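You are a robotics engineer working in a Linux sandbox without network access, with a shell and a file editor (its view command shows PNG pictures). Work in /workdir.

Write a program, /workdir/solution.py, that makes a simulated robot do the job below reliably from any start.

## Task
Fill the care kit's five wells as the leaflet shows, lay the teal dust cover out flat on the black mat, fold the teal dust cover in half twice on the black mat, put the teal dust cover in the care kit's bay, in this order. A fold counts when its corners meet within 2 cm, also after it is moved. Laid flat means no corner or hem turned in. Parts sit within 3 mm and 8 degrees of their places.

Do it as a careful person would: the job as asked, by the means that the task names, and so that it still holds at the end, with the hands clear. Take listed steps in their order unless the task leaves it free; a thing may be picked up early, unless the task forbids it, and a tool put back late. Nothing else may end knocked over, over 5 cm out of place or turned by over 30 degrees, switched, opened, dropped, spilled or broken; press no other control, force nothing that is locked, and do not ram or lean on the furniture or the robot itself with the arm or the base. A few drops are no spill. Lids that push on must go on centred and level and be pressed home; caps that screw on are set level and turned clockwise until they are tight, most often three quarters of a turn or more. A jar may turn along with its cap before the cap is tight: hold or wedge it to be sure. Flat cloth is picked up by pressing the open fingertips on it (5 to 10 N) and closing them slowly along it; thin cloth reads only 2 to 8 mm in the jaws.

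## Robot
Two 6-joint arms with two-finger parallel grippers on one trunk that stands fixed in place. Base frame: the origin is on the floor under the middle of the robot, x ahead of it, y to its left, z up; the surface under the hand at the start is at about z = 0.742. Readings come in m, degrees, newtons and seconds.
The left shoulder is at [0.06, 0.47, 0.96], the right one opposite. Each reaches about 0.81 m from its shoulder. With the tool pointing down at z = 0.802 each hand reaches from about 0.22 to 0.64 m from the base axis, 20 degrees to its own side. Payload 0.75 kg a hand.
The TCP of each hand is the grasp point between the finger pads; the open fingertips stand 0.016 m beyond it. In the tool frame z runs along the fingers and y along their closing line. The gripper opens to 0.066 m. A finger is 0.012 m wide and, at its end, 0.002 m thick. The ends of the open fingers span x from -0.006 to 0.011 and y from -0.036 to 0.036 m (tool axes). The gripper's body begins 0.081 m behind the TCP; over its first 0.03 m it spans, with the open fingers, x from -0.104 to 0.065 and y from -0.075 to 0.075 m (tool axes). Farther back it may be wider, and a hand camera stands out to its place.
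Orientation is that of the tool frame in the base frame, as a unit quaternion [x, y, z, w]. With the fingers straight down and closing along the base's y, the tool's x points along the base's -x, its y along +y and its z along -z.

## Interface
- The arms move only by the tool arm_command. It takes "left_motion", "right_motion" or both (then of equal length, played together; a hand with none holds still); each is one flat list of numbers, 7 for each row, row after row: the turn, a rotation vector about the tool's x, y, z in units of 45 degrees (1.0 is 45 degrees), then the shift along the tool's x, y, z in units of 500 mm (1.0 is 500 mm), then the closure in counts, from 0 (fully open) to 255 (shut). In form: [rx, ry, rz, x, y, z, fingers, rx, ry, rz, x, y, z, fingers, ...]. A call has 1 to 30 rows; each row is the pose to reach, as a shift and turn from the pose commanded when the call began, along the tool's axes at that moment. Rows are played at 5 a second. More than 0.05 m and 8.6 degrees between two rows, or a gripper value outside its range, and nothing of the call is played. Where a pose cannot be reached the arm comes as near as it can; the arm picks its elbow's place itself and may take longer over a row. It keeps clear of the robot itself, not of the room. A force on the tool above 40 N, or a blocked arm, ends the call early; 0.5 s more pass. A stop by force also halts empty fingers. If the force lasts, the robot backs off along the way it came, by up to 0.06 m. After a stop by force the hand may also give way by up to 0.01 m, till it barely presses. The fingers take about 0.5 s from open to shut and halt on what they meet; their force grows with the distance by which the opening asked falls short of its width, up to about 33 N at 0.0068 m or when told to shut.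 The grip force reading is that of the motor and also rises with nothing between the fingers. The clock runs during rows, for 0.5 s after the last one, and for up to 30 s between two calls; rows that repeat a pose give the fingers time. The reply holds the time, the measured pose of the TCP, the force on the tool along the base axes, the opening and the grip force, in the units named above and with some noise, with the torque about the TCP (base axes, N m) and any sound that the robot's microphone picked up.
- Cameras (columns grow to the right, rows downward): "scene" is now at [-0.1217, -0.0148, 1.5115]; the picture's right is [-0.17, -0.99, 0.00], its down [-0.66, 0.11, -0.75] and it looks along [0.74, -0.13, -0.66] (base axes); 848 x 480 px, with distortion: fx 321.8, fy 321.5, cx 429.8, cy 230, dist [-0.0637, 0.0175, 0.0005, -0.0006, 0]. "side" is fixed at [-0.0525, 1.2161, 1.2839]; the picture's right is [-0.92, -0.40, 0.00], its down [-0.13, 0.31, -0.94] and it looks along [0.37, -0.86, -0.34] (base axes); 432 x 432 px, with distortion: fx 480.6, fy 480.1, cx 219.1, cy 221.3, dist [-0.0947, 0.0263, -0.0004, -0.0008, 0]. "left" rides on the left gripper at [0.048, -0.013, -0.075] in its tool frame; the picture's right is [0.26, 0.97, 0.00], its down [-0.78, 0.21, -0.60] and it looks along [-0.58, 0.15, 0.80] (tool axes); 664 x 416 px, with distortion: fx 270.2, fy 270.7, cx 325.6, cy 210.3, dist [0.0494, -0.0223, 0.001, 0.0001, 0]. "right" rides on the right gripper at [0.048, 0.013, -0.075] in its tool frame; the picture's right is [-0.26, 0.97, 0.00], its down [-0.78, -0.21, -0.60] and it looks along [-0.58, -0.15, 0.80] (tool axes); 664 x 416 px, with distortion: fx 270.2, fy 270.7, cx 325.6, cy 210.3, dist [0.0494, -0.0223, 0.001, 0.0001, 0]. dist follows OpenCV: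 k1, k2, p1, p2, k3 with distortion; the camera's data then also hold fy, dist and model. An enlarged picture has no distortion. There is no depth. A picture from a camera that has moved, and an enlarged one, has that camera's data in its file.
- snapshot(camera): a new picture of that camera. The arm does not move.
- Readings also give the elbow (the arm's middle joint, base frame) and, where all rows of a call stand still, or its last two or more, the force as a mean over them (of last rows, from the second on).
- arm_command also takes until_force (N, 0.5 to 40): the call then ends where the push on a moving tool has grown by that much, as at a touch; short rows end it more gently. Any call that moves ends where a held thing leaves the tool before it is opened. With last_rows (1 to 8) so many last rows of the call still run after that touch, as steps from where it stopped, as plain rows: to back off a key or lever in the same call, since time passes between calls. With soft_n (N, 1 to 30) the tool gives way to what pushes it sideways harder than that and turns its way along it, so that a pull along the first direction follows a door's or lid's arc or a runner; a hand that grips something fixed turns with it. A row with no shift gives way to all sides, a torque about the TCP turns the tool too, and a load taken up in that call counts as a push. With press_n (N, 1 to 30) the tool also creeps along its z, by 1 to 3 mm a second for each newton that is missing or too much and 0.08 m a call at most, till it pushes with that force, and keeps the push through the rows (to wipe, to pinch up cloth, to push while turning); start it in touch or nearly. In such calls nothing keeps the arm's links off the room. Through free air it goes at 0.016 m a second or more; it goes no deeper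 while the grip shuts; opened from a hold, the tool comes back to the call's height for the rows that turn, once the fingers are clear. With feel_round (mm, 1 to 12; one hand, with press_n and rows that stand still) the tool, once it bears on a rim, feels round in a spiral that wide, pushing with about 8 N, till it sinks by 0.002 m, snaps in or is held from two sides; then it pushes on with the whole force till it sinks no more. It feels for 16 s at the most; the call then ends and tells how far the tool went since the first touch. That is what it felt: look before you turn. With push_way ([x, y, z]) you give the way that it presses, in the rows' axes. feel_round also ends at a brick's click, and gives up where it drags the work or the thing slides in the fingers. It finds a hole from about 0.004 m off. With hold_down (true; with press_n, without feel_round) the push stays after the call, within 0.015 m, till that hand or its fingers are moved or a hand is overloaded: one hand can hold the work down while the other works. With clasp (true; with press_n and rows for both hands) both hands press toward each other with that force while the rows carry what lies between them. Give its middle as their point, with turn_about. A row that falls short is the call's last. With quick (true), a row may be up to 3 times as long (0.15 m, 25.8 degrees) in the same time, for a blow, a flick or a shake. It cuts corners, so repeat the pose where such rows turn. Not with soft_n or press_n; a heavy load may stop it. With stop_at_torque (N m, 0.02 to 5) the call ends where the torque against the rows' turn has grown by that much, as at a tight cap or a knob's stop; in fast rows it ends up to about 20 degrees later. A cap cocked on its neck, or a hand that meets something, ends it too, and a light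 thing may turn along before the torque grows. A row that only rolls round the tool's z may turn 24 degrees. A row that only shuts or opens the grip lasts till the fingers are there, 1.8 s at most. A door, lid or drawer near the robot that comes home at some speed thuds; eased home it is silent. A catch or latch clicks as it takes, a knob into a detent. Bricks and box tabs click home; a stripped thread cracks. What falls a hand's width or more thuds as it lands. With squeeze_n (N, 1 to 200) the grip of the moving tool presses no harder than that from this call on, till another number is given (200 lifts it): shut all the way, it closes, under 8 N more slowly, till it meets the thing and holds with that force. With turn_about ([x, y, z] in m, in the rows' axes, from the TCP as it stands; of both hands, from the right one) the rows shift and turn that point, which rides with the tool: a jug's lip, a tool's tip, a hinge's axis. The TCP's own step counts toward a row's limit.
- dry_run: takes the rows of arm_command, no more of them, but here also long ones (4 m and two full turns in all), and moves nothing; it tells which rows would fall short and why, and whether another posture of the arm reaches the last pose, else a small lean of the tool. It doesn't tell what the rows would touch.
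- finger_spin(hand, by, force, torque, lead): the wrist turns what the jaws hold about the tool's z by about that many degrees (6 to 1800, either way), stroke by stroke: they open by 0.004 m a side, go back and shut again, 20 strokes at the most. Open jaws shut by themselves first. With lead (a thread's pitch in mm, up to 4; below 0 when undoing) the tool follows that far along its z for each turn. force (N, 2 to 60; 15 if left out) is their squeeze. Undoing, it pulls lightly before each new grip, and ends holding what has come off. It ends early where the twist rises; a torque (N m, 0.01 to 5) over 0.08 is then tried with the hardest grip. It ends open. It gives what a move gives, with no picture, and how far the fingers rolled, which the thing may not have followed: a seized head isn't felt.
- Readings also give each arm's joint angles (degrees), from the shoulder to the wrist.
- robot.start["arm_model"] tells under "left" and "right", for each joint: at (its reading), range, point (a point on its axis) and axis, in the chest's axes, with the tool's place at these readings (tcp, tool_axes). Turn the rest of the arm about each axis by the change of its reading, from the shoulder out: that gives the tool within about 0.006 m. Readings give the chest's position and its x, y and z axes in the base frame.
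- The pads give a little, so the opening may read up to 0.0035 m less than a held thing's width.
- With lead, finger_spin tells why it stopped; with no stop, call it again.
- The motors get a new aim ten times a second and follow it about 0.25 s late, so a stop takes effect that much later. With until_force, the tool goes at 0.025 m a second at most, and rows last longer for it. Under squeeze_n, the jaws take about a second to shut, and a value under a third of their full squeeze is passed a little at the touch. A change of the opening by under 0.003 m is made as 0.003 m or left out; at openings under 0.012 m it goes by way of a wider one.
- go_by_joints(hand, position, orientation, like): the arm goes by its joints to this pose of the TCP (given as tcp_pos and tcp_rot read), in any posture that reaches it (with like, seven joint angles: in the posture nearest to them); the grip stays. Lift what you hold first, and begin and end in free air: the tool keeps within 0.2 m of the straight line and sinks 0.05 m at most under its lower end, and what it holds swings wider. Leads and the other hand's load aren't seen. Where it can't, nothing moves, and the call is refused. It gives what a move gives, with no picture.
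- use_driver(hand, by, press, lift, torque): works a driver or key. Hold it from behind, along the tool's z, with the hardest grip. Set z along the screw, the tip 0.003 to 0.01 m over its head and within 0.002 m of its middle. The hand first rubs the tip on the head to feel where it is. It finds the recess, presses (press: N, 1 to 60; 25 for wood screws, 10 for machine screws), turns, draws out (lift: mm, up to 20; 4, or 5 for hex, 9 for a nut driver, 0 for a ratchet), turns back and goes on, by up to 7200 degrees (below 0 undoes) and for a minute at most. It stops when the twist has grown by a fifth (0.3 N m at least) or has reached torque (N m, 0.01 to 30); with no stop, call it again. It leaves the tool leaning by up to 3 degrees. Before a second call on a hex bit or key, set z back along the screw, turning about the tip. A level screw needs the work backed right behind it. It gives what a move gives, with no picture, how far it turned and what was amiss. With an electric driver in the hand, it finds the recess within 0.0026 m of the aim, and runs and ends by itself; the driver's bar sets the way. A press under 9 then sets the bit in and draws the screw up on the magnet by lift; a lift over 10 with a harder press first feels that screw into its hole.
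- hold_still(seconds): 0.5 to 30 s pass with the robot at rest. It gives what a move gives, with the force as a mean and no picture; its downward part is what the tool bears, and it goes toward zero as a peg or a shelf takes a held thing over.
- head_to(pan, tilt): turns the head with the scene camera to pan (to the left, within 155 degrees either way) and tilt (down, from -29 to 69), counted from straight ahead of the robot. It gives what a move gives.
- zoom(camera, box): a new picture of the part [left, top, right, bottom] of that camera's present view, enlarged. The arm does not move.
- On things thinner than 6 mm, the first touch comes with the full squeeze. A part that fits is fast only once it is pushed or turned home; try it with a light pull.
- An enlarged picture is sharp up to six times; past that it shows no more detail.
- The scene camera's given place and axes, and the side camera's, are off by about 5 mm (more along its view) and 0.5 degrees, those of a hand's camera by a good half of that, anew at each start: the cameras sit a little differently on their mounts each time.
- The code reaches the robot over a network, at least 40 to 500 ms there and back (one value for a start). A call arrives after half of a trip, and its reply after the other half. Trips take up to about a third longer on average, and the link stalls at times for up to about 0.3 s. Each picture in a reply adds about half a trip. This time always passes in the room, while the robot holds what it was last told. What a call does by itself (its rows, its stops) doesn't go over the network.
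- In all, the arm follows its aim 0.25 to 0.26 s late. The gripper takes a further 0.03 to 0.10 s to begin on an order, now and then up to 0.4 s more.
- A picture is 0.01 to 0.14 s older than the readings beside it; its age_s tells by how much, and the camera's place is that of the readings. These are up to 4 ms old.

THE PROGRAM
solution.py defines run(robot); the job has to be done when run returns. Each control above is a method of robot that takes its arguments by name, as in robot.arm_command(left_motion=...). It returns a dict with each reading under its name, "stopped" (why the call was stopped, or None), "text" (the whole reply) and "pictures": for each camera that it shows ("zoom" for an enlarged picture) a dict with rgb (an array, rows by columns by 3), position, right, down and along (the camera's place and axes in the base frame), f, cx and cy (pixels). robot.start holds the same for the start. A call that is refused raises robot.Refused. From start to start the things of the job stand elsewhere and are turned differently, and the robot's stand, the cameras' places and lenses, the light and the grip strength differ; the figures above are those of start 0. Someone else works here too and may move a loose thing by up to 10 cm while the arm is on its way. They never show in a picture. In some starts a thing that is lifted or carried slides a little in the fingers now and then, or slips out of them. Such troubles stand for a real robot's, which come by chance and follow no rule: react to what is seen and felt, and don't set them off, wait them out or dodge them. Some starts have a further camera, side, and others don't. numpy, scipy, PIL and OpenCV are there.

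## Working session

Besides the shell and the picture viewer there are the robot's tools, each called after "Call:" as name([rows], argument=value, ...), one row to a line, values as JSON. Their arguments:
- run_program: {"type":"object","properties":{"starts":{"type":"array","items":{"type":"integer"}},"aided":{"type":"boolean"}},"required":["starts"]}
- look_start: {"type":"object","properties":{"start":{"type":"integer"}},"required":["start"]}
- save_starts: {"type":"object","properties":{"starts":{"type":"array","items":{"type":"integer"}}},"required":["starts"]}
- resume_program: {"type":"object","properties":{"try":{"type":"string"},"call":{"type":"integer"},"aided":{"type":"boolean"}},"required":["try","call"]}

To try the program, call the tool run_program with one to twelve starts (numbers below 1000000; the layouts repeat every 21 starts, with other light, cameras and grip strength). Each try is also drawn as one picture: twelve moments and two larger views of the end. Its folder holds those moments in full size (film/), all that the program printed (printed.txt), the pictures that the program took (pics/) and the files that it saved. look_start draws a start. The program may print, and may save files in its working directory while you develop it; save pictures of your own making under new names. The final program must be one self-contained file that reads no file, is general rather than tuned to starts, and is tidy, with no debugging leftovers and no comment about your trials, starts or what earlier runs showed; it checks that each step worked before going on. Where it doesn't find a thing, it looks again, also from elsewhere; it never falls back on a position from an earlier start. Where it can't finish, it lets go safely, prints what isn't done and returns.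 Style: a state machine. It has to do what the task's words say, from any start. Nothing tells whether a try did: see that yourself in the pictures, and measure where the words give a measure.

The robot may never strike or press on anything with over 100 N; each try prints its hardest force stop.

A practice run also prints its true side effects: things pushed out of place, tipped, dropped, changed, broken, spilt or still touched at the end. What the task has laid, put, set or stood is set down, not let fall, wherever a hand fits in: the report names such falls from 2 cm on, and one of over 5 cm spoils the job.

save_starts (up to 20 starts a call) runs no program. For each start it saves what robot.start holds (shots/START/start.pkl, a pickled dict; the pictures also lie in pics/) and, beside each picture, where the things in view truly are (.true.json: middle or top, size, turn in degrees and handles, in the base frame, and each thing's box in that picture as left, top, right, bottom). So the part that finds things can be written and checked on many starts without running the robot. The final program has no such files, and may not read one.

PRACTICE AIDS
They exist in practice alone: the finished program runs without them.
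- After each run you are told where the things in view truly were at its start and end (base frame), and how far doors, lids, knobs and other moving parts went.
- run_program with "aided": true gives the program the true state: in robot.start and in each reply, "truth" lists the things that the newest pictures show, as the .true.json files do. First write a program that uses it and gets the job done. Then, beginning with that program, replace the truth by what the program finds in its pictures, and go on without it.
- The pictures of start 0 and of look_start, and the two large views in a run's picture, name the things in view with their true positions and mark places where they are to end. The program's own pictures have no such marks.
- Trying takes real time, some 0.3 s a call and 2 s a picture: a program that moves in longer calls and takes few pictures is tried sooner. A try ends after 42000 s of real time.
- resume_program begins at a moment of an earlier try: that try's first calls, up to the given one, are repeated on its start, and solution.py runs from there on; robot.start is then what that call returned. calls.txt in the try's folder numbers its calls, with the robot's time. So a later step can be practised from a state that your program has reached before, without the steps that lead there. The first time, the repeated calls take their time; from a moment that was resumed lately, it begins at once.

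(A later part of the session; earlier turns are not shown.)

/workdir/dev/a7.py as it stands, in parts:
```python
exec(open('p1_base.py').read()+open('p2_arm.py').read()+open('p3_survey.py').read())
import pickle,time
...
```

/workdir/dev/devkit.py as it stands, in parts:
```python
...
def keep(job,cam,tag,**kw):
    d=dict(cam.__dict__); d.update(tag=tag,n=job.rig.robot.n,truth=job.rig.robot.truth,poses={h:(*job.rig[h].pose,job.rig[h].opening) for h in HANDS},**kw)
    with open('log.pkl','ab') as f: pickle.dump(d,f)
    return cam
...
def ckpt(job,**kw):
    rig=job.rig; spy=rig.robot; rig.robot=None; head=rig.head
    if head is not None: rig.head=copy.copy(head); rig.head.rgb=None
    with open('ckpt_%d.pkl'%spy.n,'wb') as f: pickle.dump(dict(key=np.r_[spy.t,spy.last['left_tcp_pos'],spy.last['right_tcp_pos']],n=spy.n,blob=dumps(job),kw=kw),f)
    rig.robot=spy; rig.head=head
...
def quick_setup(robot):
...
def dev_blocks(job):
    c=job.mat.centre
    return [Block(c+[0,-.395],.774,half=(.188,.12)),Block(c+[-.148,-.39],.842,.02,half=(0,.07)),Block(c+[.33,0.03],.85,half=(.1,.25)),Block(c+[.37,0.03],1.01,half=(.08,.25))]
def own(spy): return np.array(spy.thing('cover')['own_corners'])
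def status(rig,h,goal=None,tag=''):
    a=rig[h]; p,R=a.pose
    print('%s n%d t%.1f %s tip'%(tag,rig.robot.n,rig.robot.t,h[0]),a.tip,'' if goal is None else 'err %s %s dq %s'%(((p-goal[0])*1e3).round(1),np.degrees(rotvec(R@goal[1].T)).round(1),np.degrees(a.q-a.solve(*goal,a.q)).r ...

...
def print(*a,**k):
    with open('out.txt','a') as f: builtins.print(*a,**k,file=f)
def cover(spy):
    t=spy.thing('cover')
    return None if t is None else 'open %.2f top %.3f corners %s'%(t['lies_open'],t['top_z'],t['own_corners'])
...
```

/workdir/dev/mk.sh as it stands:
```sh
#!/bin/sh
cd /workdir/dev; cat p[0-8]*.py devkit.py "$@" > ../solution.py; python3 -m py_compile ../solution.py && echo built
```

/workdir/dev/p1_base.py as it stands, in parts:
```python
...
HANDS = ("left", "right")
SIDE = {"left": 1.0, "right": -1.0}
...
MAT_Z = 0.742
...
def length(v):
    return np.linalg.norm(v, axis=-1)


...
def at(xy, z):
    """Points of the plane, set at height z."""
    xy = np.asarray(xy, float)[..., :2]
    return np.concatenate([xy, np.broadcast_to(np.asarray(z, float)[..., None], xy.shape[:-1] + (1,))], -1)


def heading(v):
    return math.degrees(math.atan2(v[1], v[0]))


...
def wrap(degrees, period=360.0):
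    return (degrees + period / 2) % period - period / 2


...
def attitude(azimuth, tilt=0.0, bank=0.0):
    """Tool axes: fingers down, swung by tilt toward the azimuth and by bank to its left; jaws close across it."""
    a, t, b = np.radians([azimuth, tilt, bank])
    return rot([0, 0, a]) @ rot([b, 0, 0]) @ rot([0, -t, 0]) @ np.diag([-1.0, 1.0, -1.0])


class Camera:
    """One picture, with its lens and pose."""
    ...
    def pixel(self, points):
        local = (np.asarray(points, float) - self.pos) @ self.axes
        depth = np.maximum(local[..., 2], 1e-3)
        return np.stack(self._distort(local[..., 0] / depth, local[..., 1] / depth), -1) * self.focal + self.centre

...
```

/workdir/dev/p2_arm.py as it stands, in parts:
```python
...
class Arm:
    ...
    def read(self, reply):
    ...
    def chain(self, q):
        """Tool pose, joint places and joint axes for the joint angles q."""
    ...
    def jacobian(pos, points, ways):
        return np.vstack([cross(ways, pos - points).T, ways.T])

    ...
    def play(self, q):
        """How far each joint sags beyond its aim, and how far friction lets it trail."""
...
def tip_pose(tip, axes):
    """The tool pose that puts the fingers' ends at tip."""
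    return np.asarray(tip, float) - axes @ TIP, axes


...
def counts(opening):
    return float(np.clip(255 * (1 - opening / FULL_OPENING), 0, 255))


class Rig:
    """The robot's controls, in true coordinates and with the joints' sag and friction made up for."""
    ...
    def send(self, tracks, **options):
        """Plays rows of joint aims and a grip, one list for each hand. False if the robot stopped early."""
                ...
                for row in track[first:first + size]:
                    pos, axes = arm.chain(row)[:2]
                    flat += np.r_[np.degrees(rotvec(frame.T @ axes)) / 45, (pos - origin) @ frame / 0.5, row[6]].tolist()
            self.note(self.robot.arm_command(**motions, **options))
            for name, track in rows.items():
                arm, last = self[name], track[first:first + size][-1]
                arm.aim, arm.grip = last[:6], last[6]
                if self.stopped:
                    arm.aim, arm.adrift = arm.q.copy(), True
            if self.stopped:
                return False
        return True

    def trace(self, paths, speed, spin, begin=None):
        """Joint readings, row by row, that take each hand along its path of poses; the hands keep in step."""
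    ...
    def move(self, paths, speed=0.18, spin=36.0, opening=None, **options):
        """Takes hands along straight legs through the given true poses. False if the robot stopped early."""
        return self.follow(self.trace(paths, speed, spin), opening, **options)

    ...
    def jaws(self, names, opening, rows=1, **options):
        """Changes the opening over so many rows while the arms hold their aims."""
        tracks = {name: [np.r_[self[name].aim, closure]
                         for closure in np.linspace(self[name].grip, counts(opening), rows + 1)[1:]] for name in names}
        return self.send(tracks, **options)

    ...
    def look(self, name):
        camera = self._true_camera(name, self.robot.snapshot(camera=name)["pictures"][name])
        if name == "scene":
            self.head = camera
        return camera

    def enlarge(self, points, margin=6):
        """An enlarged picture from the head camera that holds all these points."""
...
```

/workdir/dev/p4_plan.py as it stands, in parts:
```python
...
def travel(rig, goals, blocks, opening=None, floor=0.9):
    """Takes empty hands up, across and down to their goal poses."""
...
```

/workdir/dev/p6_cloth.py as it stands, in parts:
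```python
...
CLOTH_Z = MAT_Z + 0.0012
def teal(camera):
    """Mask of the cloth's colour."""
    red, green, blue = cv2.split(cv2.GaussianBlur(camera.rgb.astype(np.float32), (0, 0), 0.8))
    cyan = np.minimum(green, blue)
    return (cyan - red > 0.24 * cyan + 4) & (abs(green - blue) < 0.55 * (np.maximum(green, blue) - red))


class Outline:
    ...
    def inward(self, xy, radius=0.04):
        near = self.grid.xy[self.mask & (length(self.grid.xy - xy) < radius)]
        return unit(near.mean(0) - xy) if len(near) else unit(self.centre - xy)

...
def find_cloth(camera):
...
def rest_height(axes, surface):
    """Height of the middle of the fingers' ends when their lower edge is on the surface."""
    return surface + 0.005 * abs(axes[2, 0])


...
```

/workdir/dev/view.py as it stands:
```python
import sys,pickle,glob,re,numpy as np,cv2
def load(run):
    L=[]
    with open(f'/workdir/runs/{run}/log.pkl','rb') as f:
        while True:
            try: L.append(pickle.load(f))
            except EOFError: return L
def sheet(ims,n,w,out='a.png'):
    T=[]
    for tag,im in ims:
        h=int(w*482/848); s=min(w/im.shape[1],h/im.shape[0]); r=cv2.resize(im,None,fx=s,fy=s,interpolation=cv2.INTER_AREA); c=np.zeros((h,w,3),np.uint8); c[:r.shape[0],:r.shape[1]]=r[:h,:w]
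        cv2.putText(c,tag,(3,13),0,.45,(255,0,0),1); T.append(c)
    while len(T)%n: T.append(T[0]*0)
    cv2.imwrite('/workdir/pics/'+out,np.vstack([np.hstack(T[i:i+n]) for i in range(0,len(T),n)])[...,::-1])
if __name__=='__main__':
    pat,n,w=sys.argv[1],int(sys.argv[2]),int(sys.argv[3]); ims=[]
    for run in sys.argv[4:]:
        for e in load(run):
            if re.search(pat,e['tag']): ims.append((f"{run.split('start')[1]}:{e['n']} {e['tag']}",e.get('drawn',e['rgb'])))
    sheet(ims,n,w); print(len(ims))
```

```bash
cd /workdir/dev; python3 - <<'E'
s=open('p2_arm.py').read()
s=s.replace("arm.aim, arm.adrift = arm.q.copy(), True\n            if self.stopped:","arm.aim, arm.adrift = arm.q - arm.play(arm.q)[0], True\n            if self.stopped:")
open('p2_arm.py','w').write(s)
E
cat > exp5.py <<'E'
def xpinch(job,grasps,blocks,tag='',direct=False):
    rig=job.rig
    def poses(rise): return {n:tip_pose(at(g['p'],rest_height(g['R'],g['z'])+rise),g['R']) for n,g in grasps.items()}
    def shot(t,pics=True):
        for n in grasps:
            status(rig,n,None,tag+t)
            if pics: keep(job,rig.look(n),tag+t+n[0])
    if direct: rig.move({n:[p] for n,p in poses(.02).items()},speed=.08)
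    else: travel(rig,poses(.03),blocks)
    rig.send({n:[np.r_[rig[n].aim,counts(g['w'])]] for n,g in grasps.items()})
    post=rig.trace({n:[p] for n,p in poses(0).items()},.035,36); tracks={}
    for n,g in grasps.items():
        a=rig[n]; tracks[n]=rig.aims(n,post[n]); pos,_,pts,ways=a.chain(post[n][-1]); tau=a.jacobian(pos,pts,ways)[2]*-g['F']
        tracks[n].append(tracks[n][-1]+np.r_[tau/np.array([340,340,340,100,100,100]),0])
    rig.send(tracks); shot('down')
    aims={n:rig[n].aim for n in grasps}; rows=max(g['rows'] for g in grasps.values())
    for k in range(4):
        ok=rig.send({n:[np.r_[aims[n],c] for c in np.linspace(counts(rig[n].opening),255,(rows if k==0 else min(rows,2))+1)[1:]] for n in grasps})
        if ok: break
        shot('stop',False)
    shot('shut',False)
def run(robot):
    t0=time.time(); spy,job,rig=quick_setup(robot); c=job.mat.centre; blocks=dev_blocks(job)
    def see(tag):
        cam=rig.enlarge(at([[.25,c[1]-.3],[.25,c[1]+.3],[.7,c[1]-.3],[.7,c[1]+.3]],MAT_Z)); o=find_cloth(cam); keep(job,cam,tag); print(tag,spy.n,spy.t,cover(spy),'area',o and round(o.area,4)); return o
    rig.look('scene')
    T=[(.05,.014,.05,4,0),(.06,.02,.04,4,0),(.04,.01,.06,4,0),(.05,.014,.05,1,0),(.05,.014,.05,4,1),(.05,.014,.05,4,-1),(.03,.007,.03,3,0)]
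    for k,(w,inset,w2,rows,bank) in enumerate(T):
        o=see('s%d'%k); C=own(spy)[3,:2]; inw=o.inward(C,.05); G={}
        G['left']=dict(p=C+inset*inw,R=attitude(heading(inw) if abs(wrap(heading(inw)+35))<90 else heading(-inw),0,bank),w=w,F=5,z=MAT_Z,rows=rows)
        y=.04-.012*k; P=o.points[(abs(o.points[:,1]-y)<.003)]; e=P[P[:,0].argmin()]
        G['right']=dict(p=e+[w2/2-.008,0],R=attitude(90,8,bank),w=w2,F=6,z=MAT_Z+.001,rows=rows)
        print(k,T[k],C,heading(inw),e)
        xpinch(job,G,blocks,'p%d'%k,k>0)
        base={h:rig[h].tip for h in HANDS}
        for j in range(3):
            if rig.move({h:[tip_pose(base[h]+[0,0,.03],G[h]['R'])] for h in HANDS},speed=.05): break
        for h in HANDS: keep(job,rig.look(h),'p%dlift'%k+h[0]); status(rig,h,None,'lift')
        out={'left':at(-inw*inset*.3,0),'right':np.array([-w2/2+.008,0,0])*.5}
        rig.move({h:[tip_pose(at(base[h]+out[h],MAT_Z+.006),G[h]['R'])] for h in HANDS},speed=.05); rig.jaws(HANDS,.04)
        rig.move({h:[tip_pose(base[h]+[0,0,.05],G[h]['R']),tip_pose(base[h]+[0,SIDE[h]*.05,.07],G[h]['R'])] for h in HANDS},speed=.1)
    see('end')
    print(time.time()-t0)
E
./mk.sh exp5.py; ls ../runs/010_start6/*.pkl
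```

```text
built
../runs/010_start6/ckpt_105.pkl
../runs/010_start6/ckpt_115.pkl
../runs/010_start6/joints.pkl
../runs/010_start6/log.pkl
```

Call:
resume_program(try="010_start6", call=115, aided=true)

```text
start 6: the program ran to its end; ended at 357 s after 96 calls; force stops 1, the hardest at 40 N; side effects: none; picture: runs/011_start6/film.png
truly, at the start (base frame, m): small grease tub middle [0.476, 0.448, 0.764], turned -158.0 degrees; oil dropper bottle middle [0.375, 0.445, 0.789], turned -63.0 degrees; spare tap tube middle [0.349, 0.532, 0.784], turned -112.0 degrees; push grease gun middle [0.523, 0.556, 0.789], turned 86.0 degrees; fuse vial middle [0.319, 0.467, 0.768], turned -177.0 degrees; teal dust cover middle [0.497, 0.111, 0.766], its own corners [[0.535, 0.154, 0.743], [0.608, 0.08, 0.745], [0.532, 0.127, 0.809], [0.351, 0.154, 0.743]], 18% lying open; black mat top [0.48, 0.12, 0.742], turned -90.0 degrees; care kit's bay top [0.515, -0.275, 0.744], turned -90.0 degrees; care kit case middle [0.482, -0.275, 0.757], turned -90.0 degrees
truly, at the end (base frame, m): small grease tub middle [0.476, 0.448, 0.764], turned -158.0 degrees; oil dropper bottle middle [0.375, 0.445, 0.789], turned -63.0 degrees; spare tap tube middle [0.349, 0.532, 0.784], turned -112.0 degrees; push grease gun middle [0.523, 0.556, 0.789], turned 86.0 degrees; fuse vial middle [0.319, 0.467, 0.768], turned -177.0 degrees; teal dust cover middle [0.469, 0.058, 0.748], its own corners [[0.351, -0.148, 0.741], [0.627, -0.056, 0.744], [0.613, 0.269, 0.747], [0.315, 0.248, 0.745]], 74% lying open; black mat top [0.48, 0.12, 0.742], turned -90.0 degrees; care kit's bay top [0.515, -0.275, 0.744], turned -90.0 degrees; care kit case middle [0.482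, -0.275, 0.757], turned -90.0 degrees
```

```bash
cd /workdir; cat runs/011_start6/out.txt | cut -c1-150; python3 dev/view.py '^p' 6 330 011_start6
```

```text
resumed from (np.float64(0.002800000000000138), '/workdir/runs/010_start6/ckpt_115.pkl')
s0 117 204.9 open 0.83 top 0.785 corners [[0.392, -0.154, 0.768], [0.67, -0.105, 0.753], [0.648, 0.271, 0.758], [0.337, 0.253, 0.745]] area 0.1173
0 (0.05, 0.014, 0.05, 4, 0) [0.337 0.253] -56.26933671920097 [0.3408 0.0421]
p0down n120 t216.6 l tip [0.3449 0.2412 0.7418]  F [ 0.3 -0.7 14.8] w 0.0497 bank -0.09 tilt -0.20
p0down n121 t216.6 r tip [0.3586 0.042  0.7443]  F [ 6.6 10.5 11. ] w 0.0501 bank -0.26 tilt -8.25
   [stopped] 123 stopped in row 2 (left hand): the held thing left the tool; the commanded pose is now the measured one
p0stop n123 t219.4 l tip [0.3445 0.2416 0.7419]  F [-1.4  0.7  2.8] w 0.0232 bank 0.01 tilt 0.04
p0stop n123 t219.4 r tip [0.3638 0.0404 0.7446]  F [ 5.8  7.6 -0.3] w 0.023 bank -0.65 tilt -8.44
p0shut n124 t225.5 l tip [0.3462 0.2426 0.7417]  F [ 3.   0.  15.1] w 0.0033 bank -0.15 tilt -0.23
p0shut n124 t225.5 r tip [0.363  0.0394 0.7446]  F [-1.3 -7.2 11.4] w 0.0022 bank -0.28 tilt -8.13
lift n126 t227.1 l tip [0.3453 0.2433 0.7679]  F [ -3.4   2.1 -10.2] w 0.0011 bank -0.40 tilt 0.37
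lift n127 t227.1 r tip [0.361  0.0384 0.7693]  F [-2.5 -3.4 -8.3] w 0.0022 bank 0.31 tilt -7.52
s1 131 232.8 open 0.81 top 0.783 corners [[0.392, -0.154, 0.767], [0.669, -0.099, 0.743], [0.642, 0.271, 0.757], [0.343, 0.248, 0.743]] area 0.0802
1 (0.06, 0.02, 0.04, 4, 0) [0.343 0.248] -52.1711256113465 [0.3471 0.0254]
p1down n134 t237.7 l tip [0.3543 0.2327 0.7414]  F [ 1.3 -1.5 13.9] w 0.0599 bank -0.11 tilt 0.01
p1down n135 t237.7 r tip [0.3571 0.0238 0.7445]  F [ 3.8  6.3 15.6] w 0.0394 bank 0.46 tilt -7.48
p1shut n137 t250.0 l tip [0.3548 0.2337 0.7417]  F [ 0.2  1.1 16. ] w 0.0016 bank -0.20 tilt -0.10
p1shut n137 t250.0 r tip [0.3649 0.023  0.7444]  F [ 8.6  7.6 12.9] w 0.0037 bank -0.32 tilt -8.32
lift n139 t251.6 l tip [0.355  0.2343 0.7689]  F [-1.8  2.1 -9.2] w 0.0016 bank -0.05 tilt 0.23
lift n140 t251.6 r tip [0.3627 0.0223 0.7706]  F [-3.4 -2.8 -8. ] w 0.0026 bank 0.31 tilt -7.71
s2 144 257.3 open 0.82 top 0.784 corners [[0.391, -0.154, 0.768], [0.669, -0.099, 0.743], [0.631, 0.28, 0.747], [0.335, 0.25, 0.749]] area 0.0827
2 (0.04, 0.01, 0.06, 4, 0) [0.335 0.25 ] -55.331024294720784 [0.3501 0.0151]
p2down n147 t262.2 l tip [0.3412 0.2429 0.7416]  F [ 0.1  3.4 16.2] w 0.0396 bank -0.06 tilt 0.10
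p2down n148 t262.2 r tip [0.3714 0.0133 0.7444]  F [ 5.7  9.7 17.4] w 0.0587 bank 0.12 tilt -7.80
p2shut n150 t270.5 l tip [0.3402 0.2419 0.7419]  F [-7.6  6.2 12.3] w 0.0014 bank -0.14 tilt 0.31
p2shut n150 t270.5 r tip [0.3794 0.011  0.7447]  F [ -3.9 -12.7  10.9] w 0.0028 bank -0.40 tilt -8.05
lift n152 t272.3 l tip [0.3408 0.2421 0.7694]  F [ 3.7 -3.  -9.9] w 0.0015 bank 0.08 tilt 0.02
lift n153 t272.3 r tip [0.3779 0.01   0.7694]  F [-2.3 -2.3 -9.4] w 0.0027 bank 0.31 tilt -7.51
s3 157 278.6 open 0.79 top 0.786 corners [[0.384, -0.154, 0.768], [0.656, -0.086, 0.743], [0.629, 0.271, 0.749], [0.329, 0.254, 0.746]] area 0.0805
3 (0.05, 0.014, 0.05, 1, 0) [0.329 0.254] -55.84252440296915 [0.3629 0.0013]
p3down n160 t283.6 l tip [0.3372 0.2421 0.7415]  F [-0.9  0.3 16.7] w 0.0506 bank -0.02 tilt -0.05
p3down n161 t283.6 r tip [ 0.3784 -0.0004  0.7445]  F [ -9.7 -12.7  14.6] w 0.0491 bank 0.28 tilt -7.70
p3shut n163 t285.7 l tip [0.3368 0.2416 0.7416]  F [-0.1 -1.  16.3] w 0.0 bank -0.06 tilt -0.10
p3shut n163 t285.7 r tip [ 0.3859 -0.0032  0.7445]  F [ 2.1 -2.  14.7] w 0.0026 bank -0.22 tilt -7.88
lift n165 t287.7 l tip [0.3375 0.2417 0.7702]  F [ 1.4 -0.1 -9.9] w 0.0 bank 0.05 tilt 0.08
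lift n166 t287.7 r tip [ 0.3844 -0.0046  0.7695]  F [-0.6  0.2 -8.1] w 0.0026 bank 0.35 tilt -7.42
s4 170 293.4 open 0.77 top 0.787 corners [[0.372, -0.154, 0.766], [0.646, -0.074, 0.743], [0.626, 0.267, 0.748], [0.338, 0.248, 0.743]] area 0.0832
4 (0.05, 0.014, 0.05, 4, 1) [0.338 0.248] -61.587962610518254 [ 0.3576 -0.0089]
p4down n173 t298.3 l tip [0.3445 0.2367 0.7422]  F [-7.1  6.  15.1] w 0.0502 bank 0.96 tilt 0.19
p4down n174 t298.3 r tip [ 0.3734 -0.0089  0.7447]  F [-4.4 -4.6 13.8] w 0.049 bank 1.24 tilt -7.88
   [stopped] 176 stopped in row 3 (left hand): the force on the tool passed its limit at 40 N (the readings are from after the stop); the commanded po
p4stop n176 t300.9 l tip [0.3352 0.2308 0.7417]  F [-1.9  0.5  3.2] w 0.0097 bank 0.02 tilt 0.68
p4stop n176 t300.9 r tip [ 0.3811 -0.0097  0.7445]  F [13.1 18.3  2.7] w 0.011 bank 0.35 tilt -8.44
p4shut n177 t306.9 l tip [0.3368 0.231  0.7417]  F [-11.8  -1.7  20.1] w 0.0014 bank 0.10 tilt 0.28
p4shut n177 t306.9 r tip [ 0.3817 -0.0101  0.7445]  F [ 4.   0.2 10.6] w 0.0031 bank 0.25 tilt -8.42
lift n179 t308.5 l tip [0.3359 0.2333 0.7681]  F [ 6.2 -4.3 -9.1] w 0.0013 bank 0.81 tilt 0.63
lift n180 t308.5 r tip [ 0.3791 -0.0137  0.7699]  F [-2.2 -4.5 -8.5] w 0.0029 bank 1.66 tilt -7.52
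s5 184 314.2 open 0.76 top 0.790 corners [[0.364, -0.154, 0.765], [0.637, -0.065, 0.743], [0.626, 0.266, 0.748], [0.338, 0.248, 0.743]] area 0.083
5 (0.05, 0.014, 0.05, 4, -1) [0.338 0.248] -61.65224755117103 [ 0.3567 -0.0171]
p5down n187 t319.3 l tip [0.345  0.2364 0.7419]  F [-0.2 -0.9 16.6] w 0.0501 bank -0.84 tilt 0.02
p5down n188 t319.3 r tip [ 0.3725 -0.0185  0.7437]  F [ 4.5  5.7 16.1] w 0.0493 bank -0.75 tilt -7.77
   [stopped] 190 stopped in row 2 (left hand): the held thing left the tool; the commanded pose is now the measured one
p5stop n190 t322.0 l tip [0.3508 0.24   0.742 ]  F [-0.4  0.7  1.7] w 0.0228 bank -0.17 tilt -0.31
p5stop n190 t322.0 r tip [ 0.3797 -0.0193  0.7441]  F [ 8.5 10.5  2.3] w 0.0229 bank -1.83 tilt -8.27
p5shut n191 t328.1 l tip [0.3491 0.2387 0.742 ]  F [10.5  0.1  8.9] w 0.0022 bank -0.39 tilt -0.35
p5shut n191 t328.1 r tip [ 0.3804 -0.0204  0.7445]  F [-0.1 -3.1 11. ] w 0.0068 bank -1.60 tilt -8.12
lift n193 t330.4 l tip [0.3467 0.2391 0.7686]  F [ -3.    0.6 -11. ] w 0.002 bank -1.41 tilt 0.56
lift n194 t330.4 r tip [ 0.379  -0.0225  0.7702]  F [-2.2 -3.2 -8.6] w 0.002 bank -0.42 tilt -7.63
s6 198 336.4 open 0.74 top 0.790 corners [[0.352, -0.154, 0.745], [0.627, -0.056, 0.744], [0.613, 0.269, 0.747], [0.319, 0.245, 0.743]] area 0.0839
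6 (0.03, 0.007, 0.03, 3, 0) [0.319 0.245] -49.34715323511788 [ 0.369  -0.0317]
p6down n201 t341.3 l tip [0.3219 0.2399 0.7418]  F [ 0.3 -2.6 15.3] w 0.0299 bank -0.38 tilt 0.13
p6down n202 t341.3 r tip [ 0.3751 -0.0338  0.7442]  F [-11.  -15.   15.3] w 0.0294 bank 0.19 tilt -7.49
p6shut n204 t348.6 l tip [0.3256 0.2434 0.7418]  F [ 5.6 -0.1 14.7] w 0.0006 bank -0.06 tilt -0.05
p6shut n204 t348.6 r tip [ 0.3806 -0.0334  0.7446]  F [-4.8 -7.8 11.8] w 0.0029 bank -0.40 tilt -8.10
lift n206 t350.0 l tip [0.3236 0.2441 0.769 ]  F [-1.6  2.5 -9.9] w 0.0005 bank -0.13 tilt 0.26
lift n207 t350.0 r tip [ 0.3786 -0.0349  0.7699]  F [-3.1 -2.7 -9.3] w 0.0025 bank 0.42 tilt -7.55
end 211 356.1 open 0.74 top 0.790 corners [[0.351, -0.148, 0.741], [0.627, -0.056, 0.744], [0.613, 0.269, 0.747], [0.315, 0.248, 0.745]] area 0.0874
1048.3801455497742
28
```

View /workdir/pics/a.png

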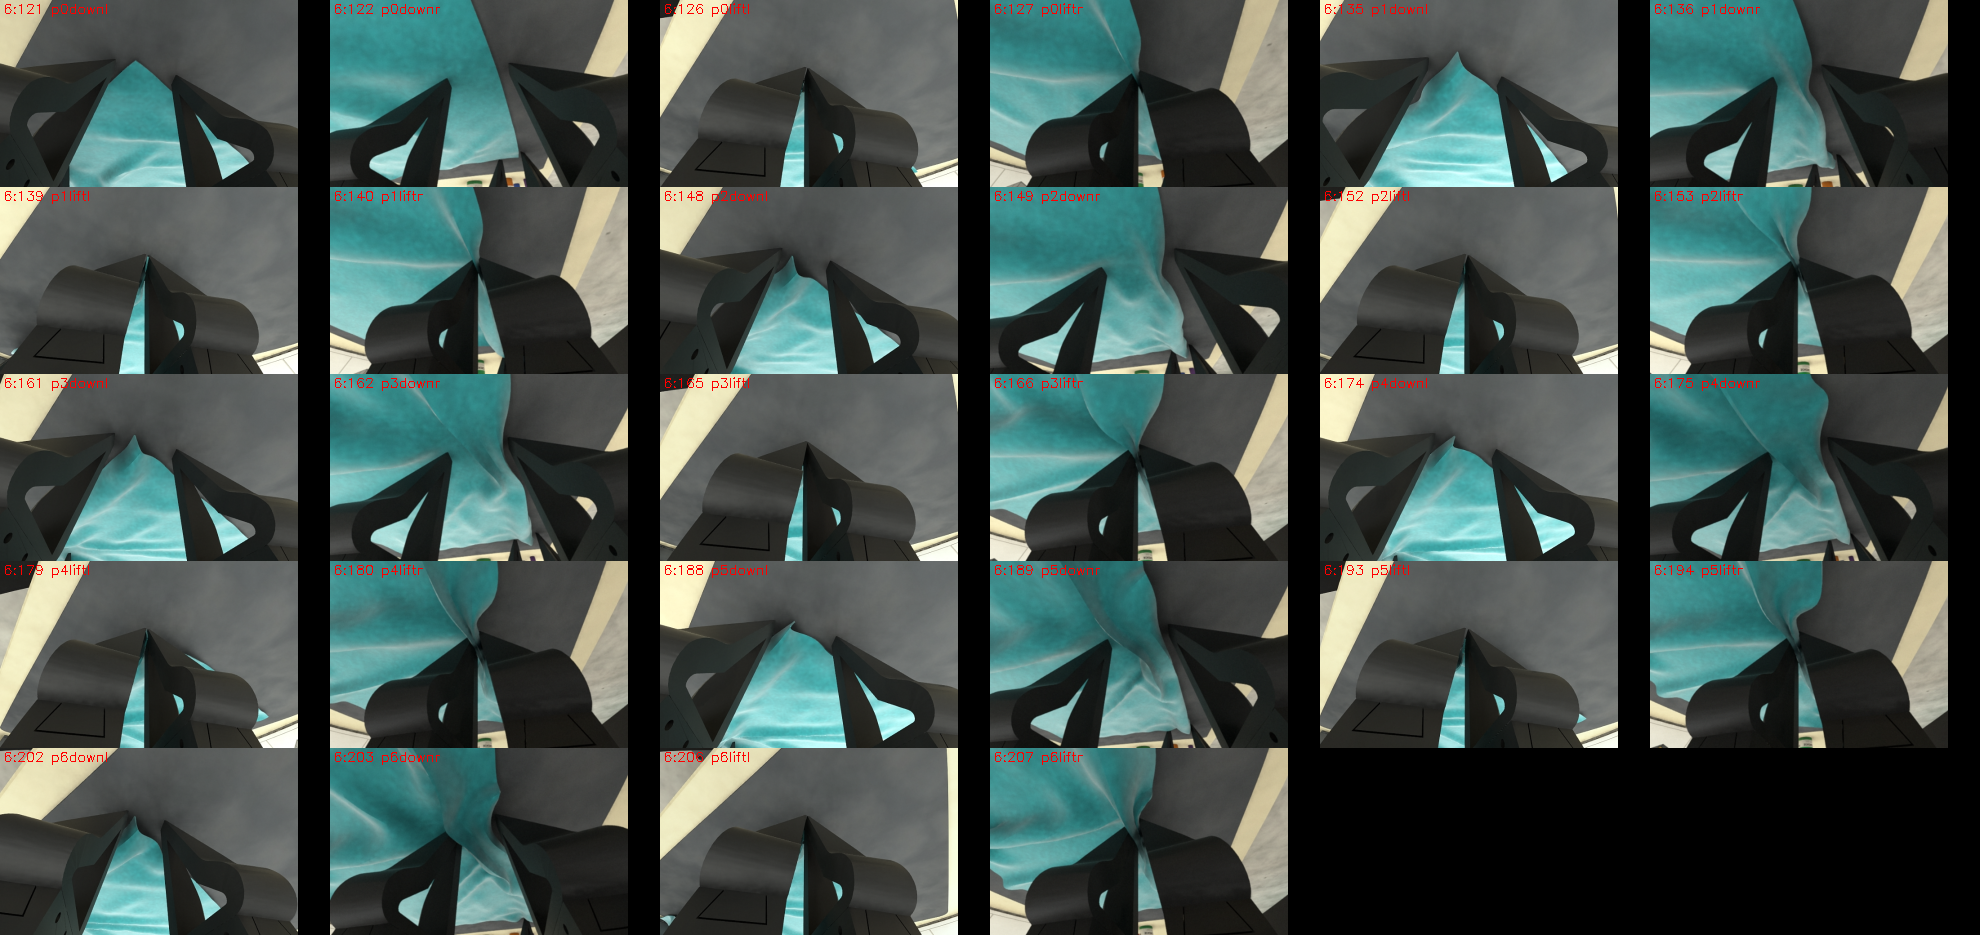

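```bash
cd /workdir
python3 dev/view.py '^s[1236]|end' 3 660 011_start6
```

```text
5
```

View /workdir/pics/a.png

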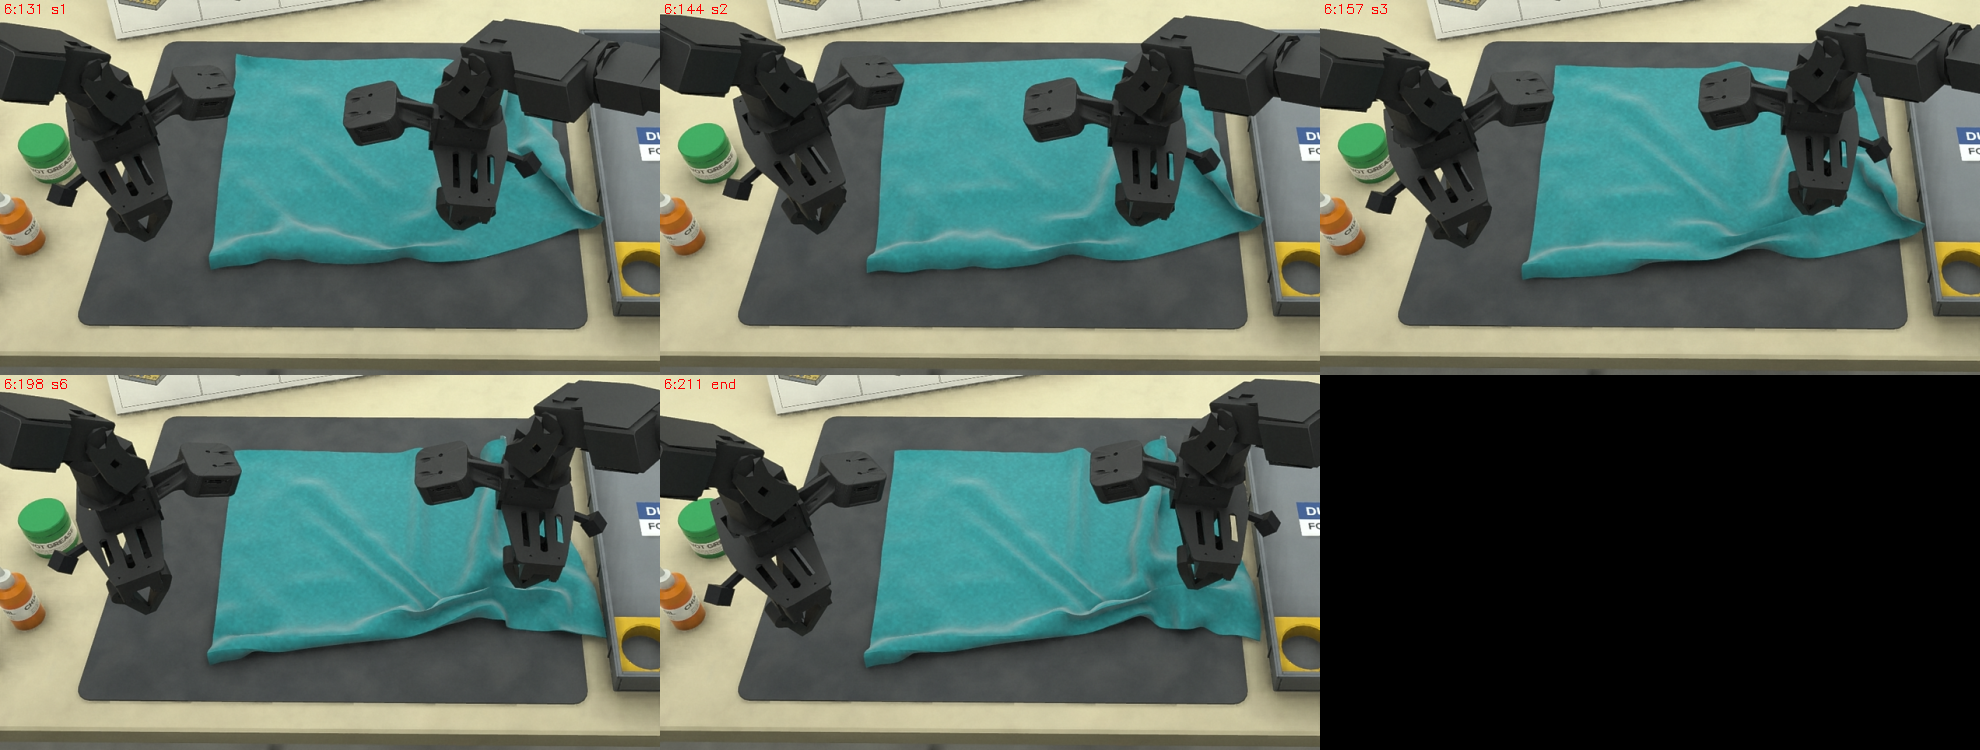

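```bash
cd /workdir/dev; cat > off.py <<'E'
# offline helpers: loads the program's parts and logged pictures
import glob,sys,pickle
for fn in sorted(glob.glob('/workdir/dev/p[0-8]*.py')): exec(compile(open(fn).read(),fn,'exec'))
np.set_printoptions(precision=4,suppress=True,linewidth=200)
from view import load,sheet
def cam_of(e):
    c=Camera.__new__(Camera); c.__dict__.update({k:v for k,v in e.items() if k in('rgb','pos','axes','focal','centre','lens','size','mount','q','opening')}); return c
def tr(e,n='cover'):
    for t in e['truth'] or []:
        if n in t['name']: return t
def mark(im,cam,xy,col,r=3,z=None):
    for p in np.atleast_2d(xy):
        u=cam.pixel(p if len(p)==3 else at(p,z or CLOTH_Z)); cv2.circle(im,(int(round(u[0])),int(round(u[1]))),r,col,-1 if r<3 else 1)
E
cat > t.py <<'E'
from off import *
ims=[]
for run in ['006_start6','006_start9','006_start0','006_start12']:
    e=[e for e in load(run) if e['tag']=='folded'][0]; cam=cam_of(e)
    g=np.log(cam.rgb[...,1:].astype(np.float32).mean(2)+3)
    s=cv2.GaussianBlur(g,(0,0),1.0)
    xx,yy,xy=[cv2.Sobel(s,-1,a,b,ksize=3)/4 for a,b in((2,0),(0,2),(1,1))]
    ridge=(xx+yy)/2+np.hypot((xx-yy)/2,xy)
    m=cv2.erode(teal(cam).astype(np.uint8),np.ones((3,3)))
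    print(np.percentile(ridge[m>0],[50,90,99]))
    ims+=[(run,cam.rgb),('',np.dstack([np.clip(ridge*m*8000,0,255).astype(np.uint8)]*3))]
sheet(ims,2,848)
E
python3 t.py
```

```text
[0.0032 0.0095 0.0416]
[0.0033 0.0095 0.0531]
[0.0037 0.0115 0.1184]
[0.0042 0.0125 0.0769]
```

View /workdir/pics/a.png

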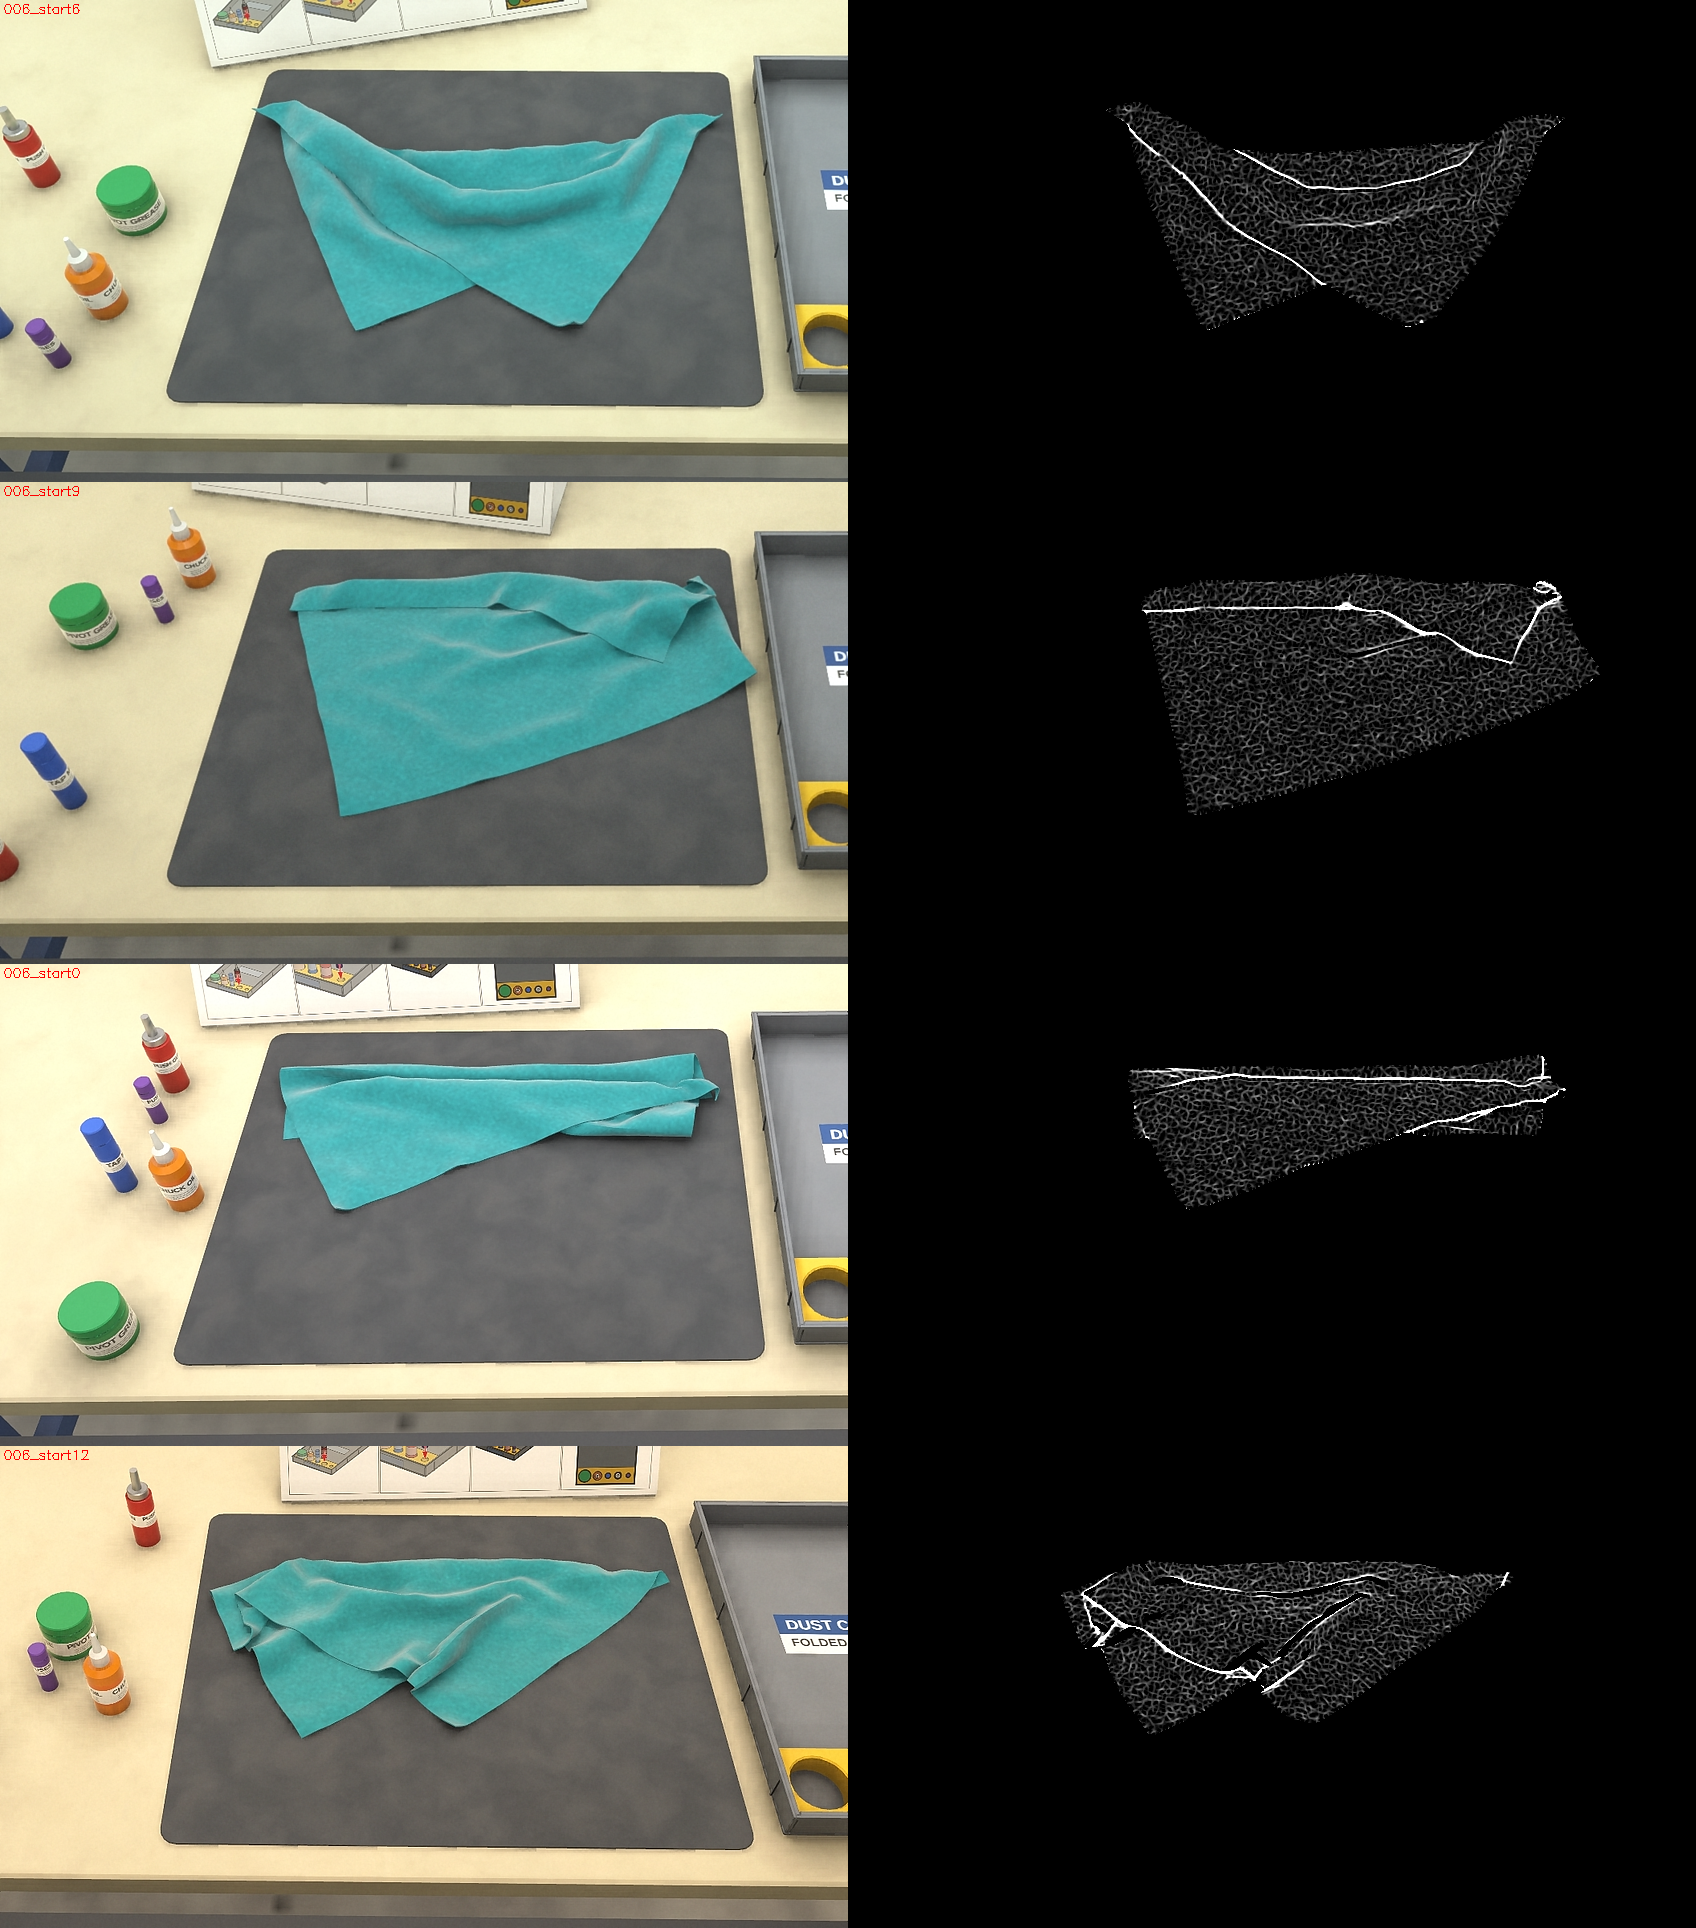

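```bash
cd /workdir/dev; cat > t.py <<'E'
from off import *
D=[]
for run in [r.split('/')[-1] for r in sorted(glob.glob('../runs/00[5-9]*')+glob.glob('../runs/01*'))]:
    try: L=load(run)
    except FileNotFoundError: continue
    for e in L:
        t=tr(e)
        if t: C=np.array(t['own_corners']); D.append([*length(C-np.roll(C,-1,0)),*length(C[:2]-C[2:])])
D=np.array(D); print(np.sort(D,0)[-6:])
e=[e for e in load('006_start9') if e['tag']=='folded'][0]; C=np.array(tr(e)['own_corners']); print(C,length(C-np.roll(C,-1,0)))
o=find_cloth(cam_of(e)); i=[length(o.points-c[:2]).argmin() for c in C]; print(i,len(o.points),[length(o.points-c[:2]).min().round(4) for c in C])
E
python3 t.py
```

```text
[[0.2976 0.4202 0.3005 0.4265 0.497  0.4831]
 [0.2976 0.4208 0.3016 0.4265 0.497  0.4831]
 [0.2979 0.4208 0.3118 0.4265 0.4975 0.489 ]
 [0.3024 0.4228 0.3118 0.4265 0.4979 0.489 ]
 [0.3024 0.4317 0.3118 0.4272 0.4979 0.489 ]
 [0.3076 0.434  0.3118 0.4272 0.5104 0.489 ]]
[[ 0.581  0.325  0.751]
 [ 0.345  0.234  0.743]
 [ 0.492 -0.115  0.743]
 [ 0.514 -0.052  0.746]] [0.2531 0.3787 0.0668 0.3829]
[np.int64(250), np.int64(514), np.int64(942), np.int64(891)] 1359 [np.float64(0.0028), np.float64(0.0021), np.float64(0.0147), np.float64(0.067)]
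```

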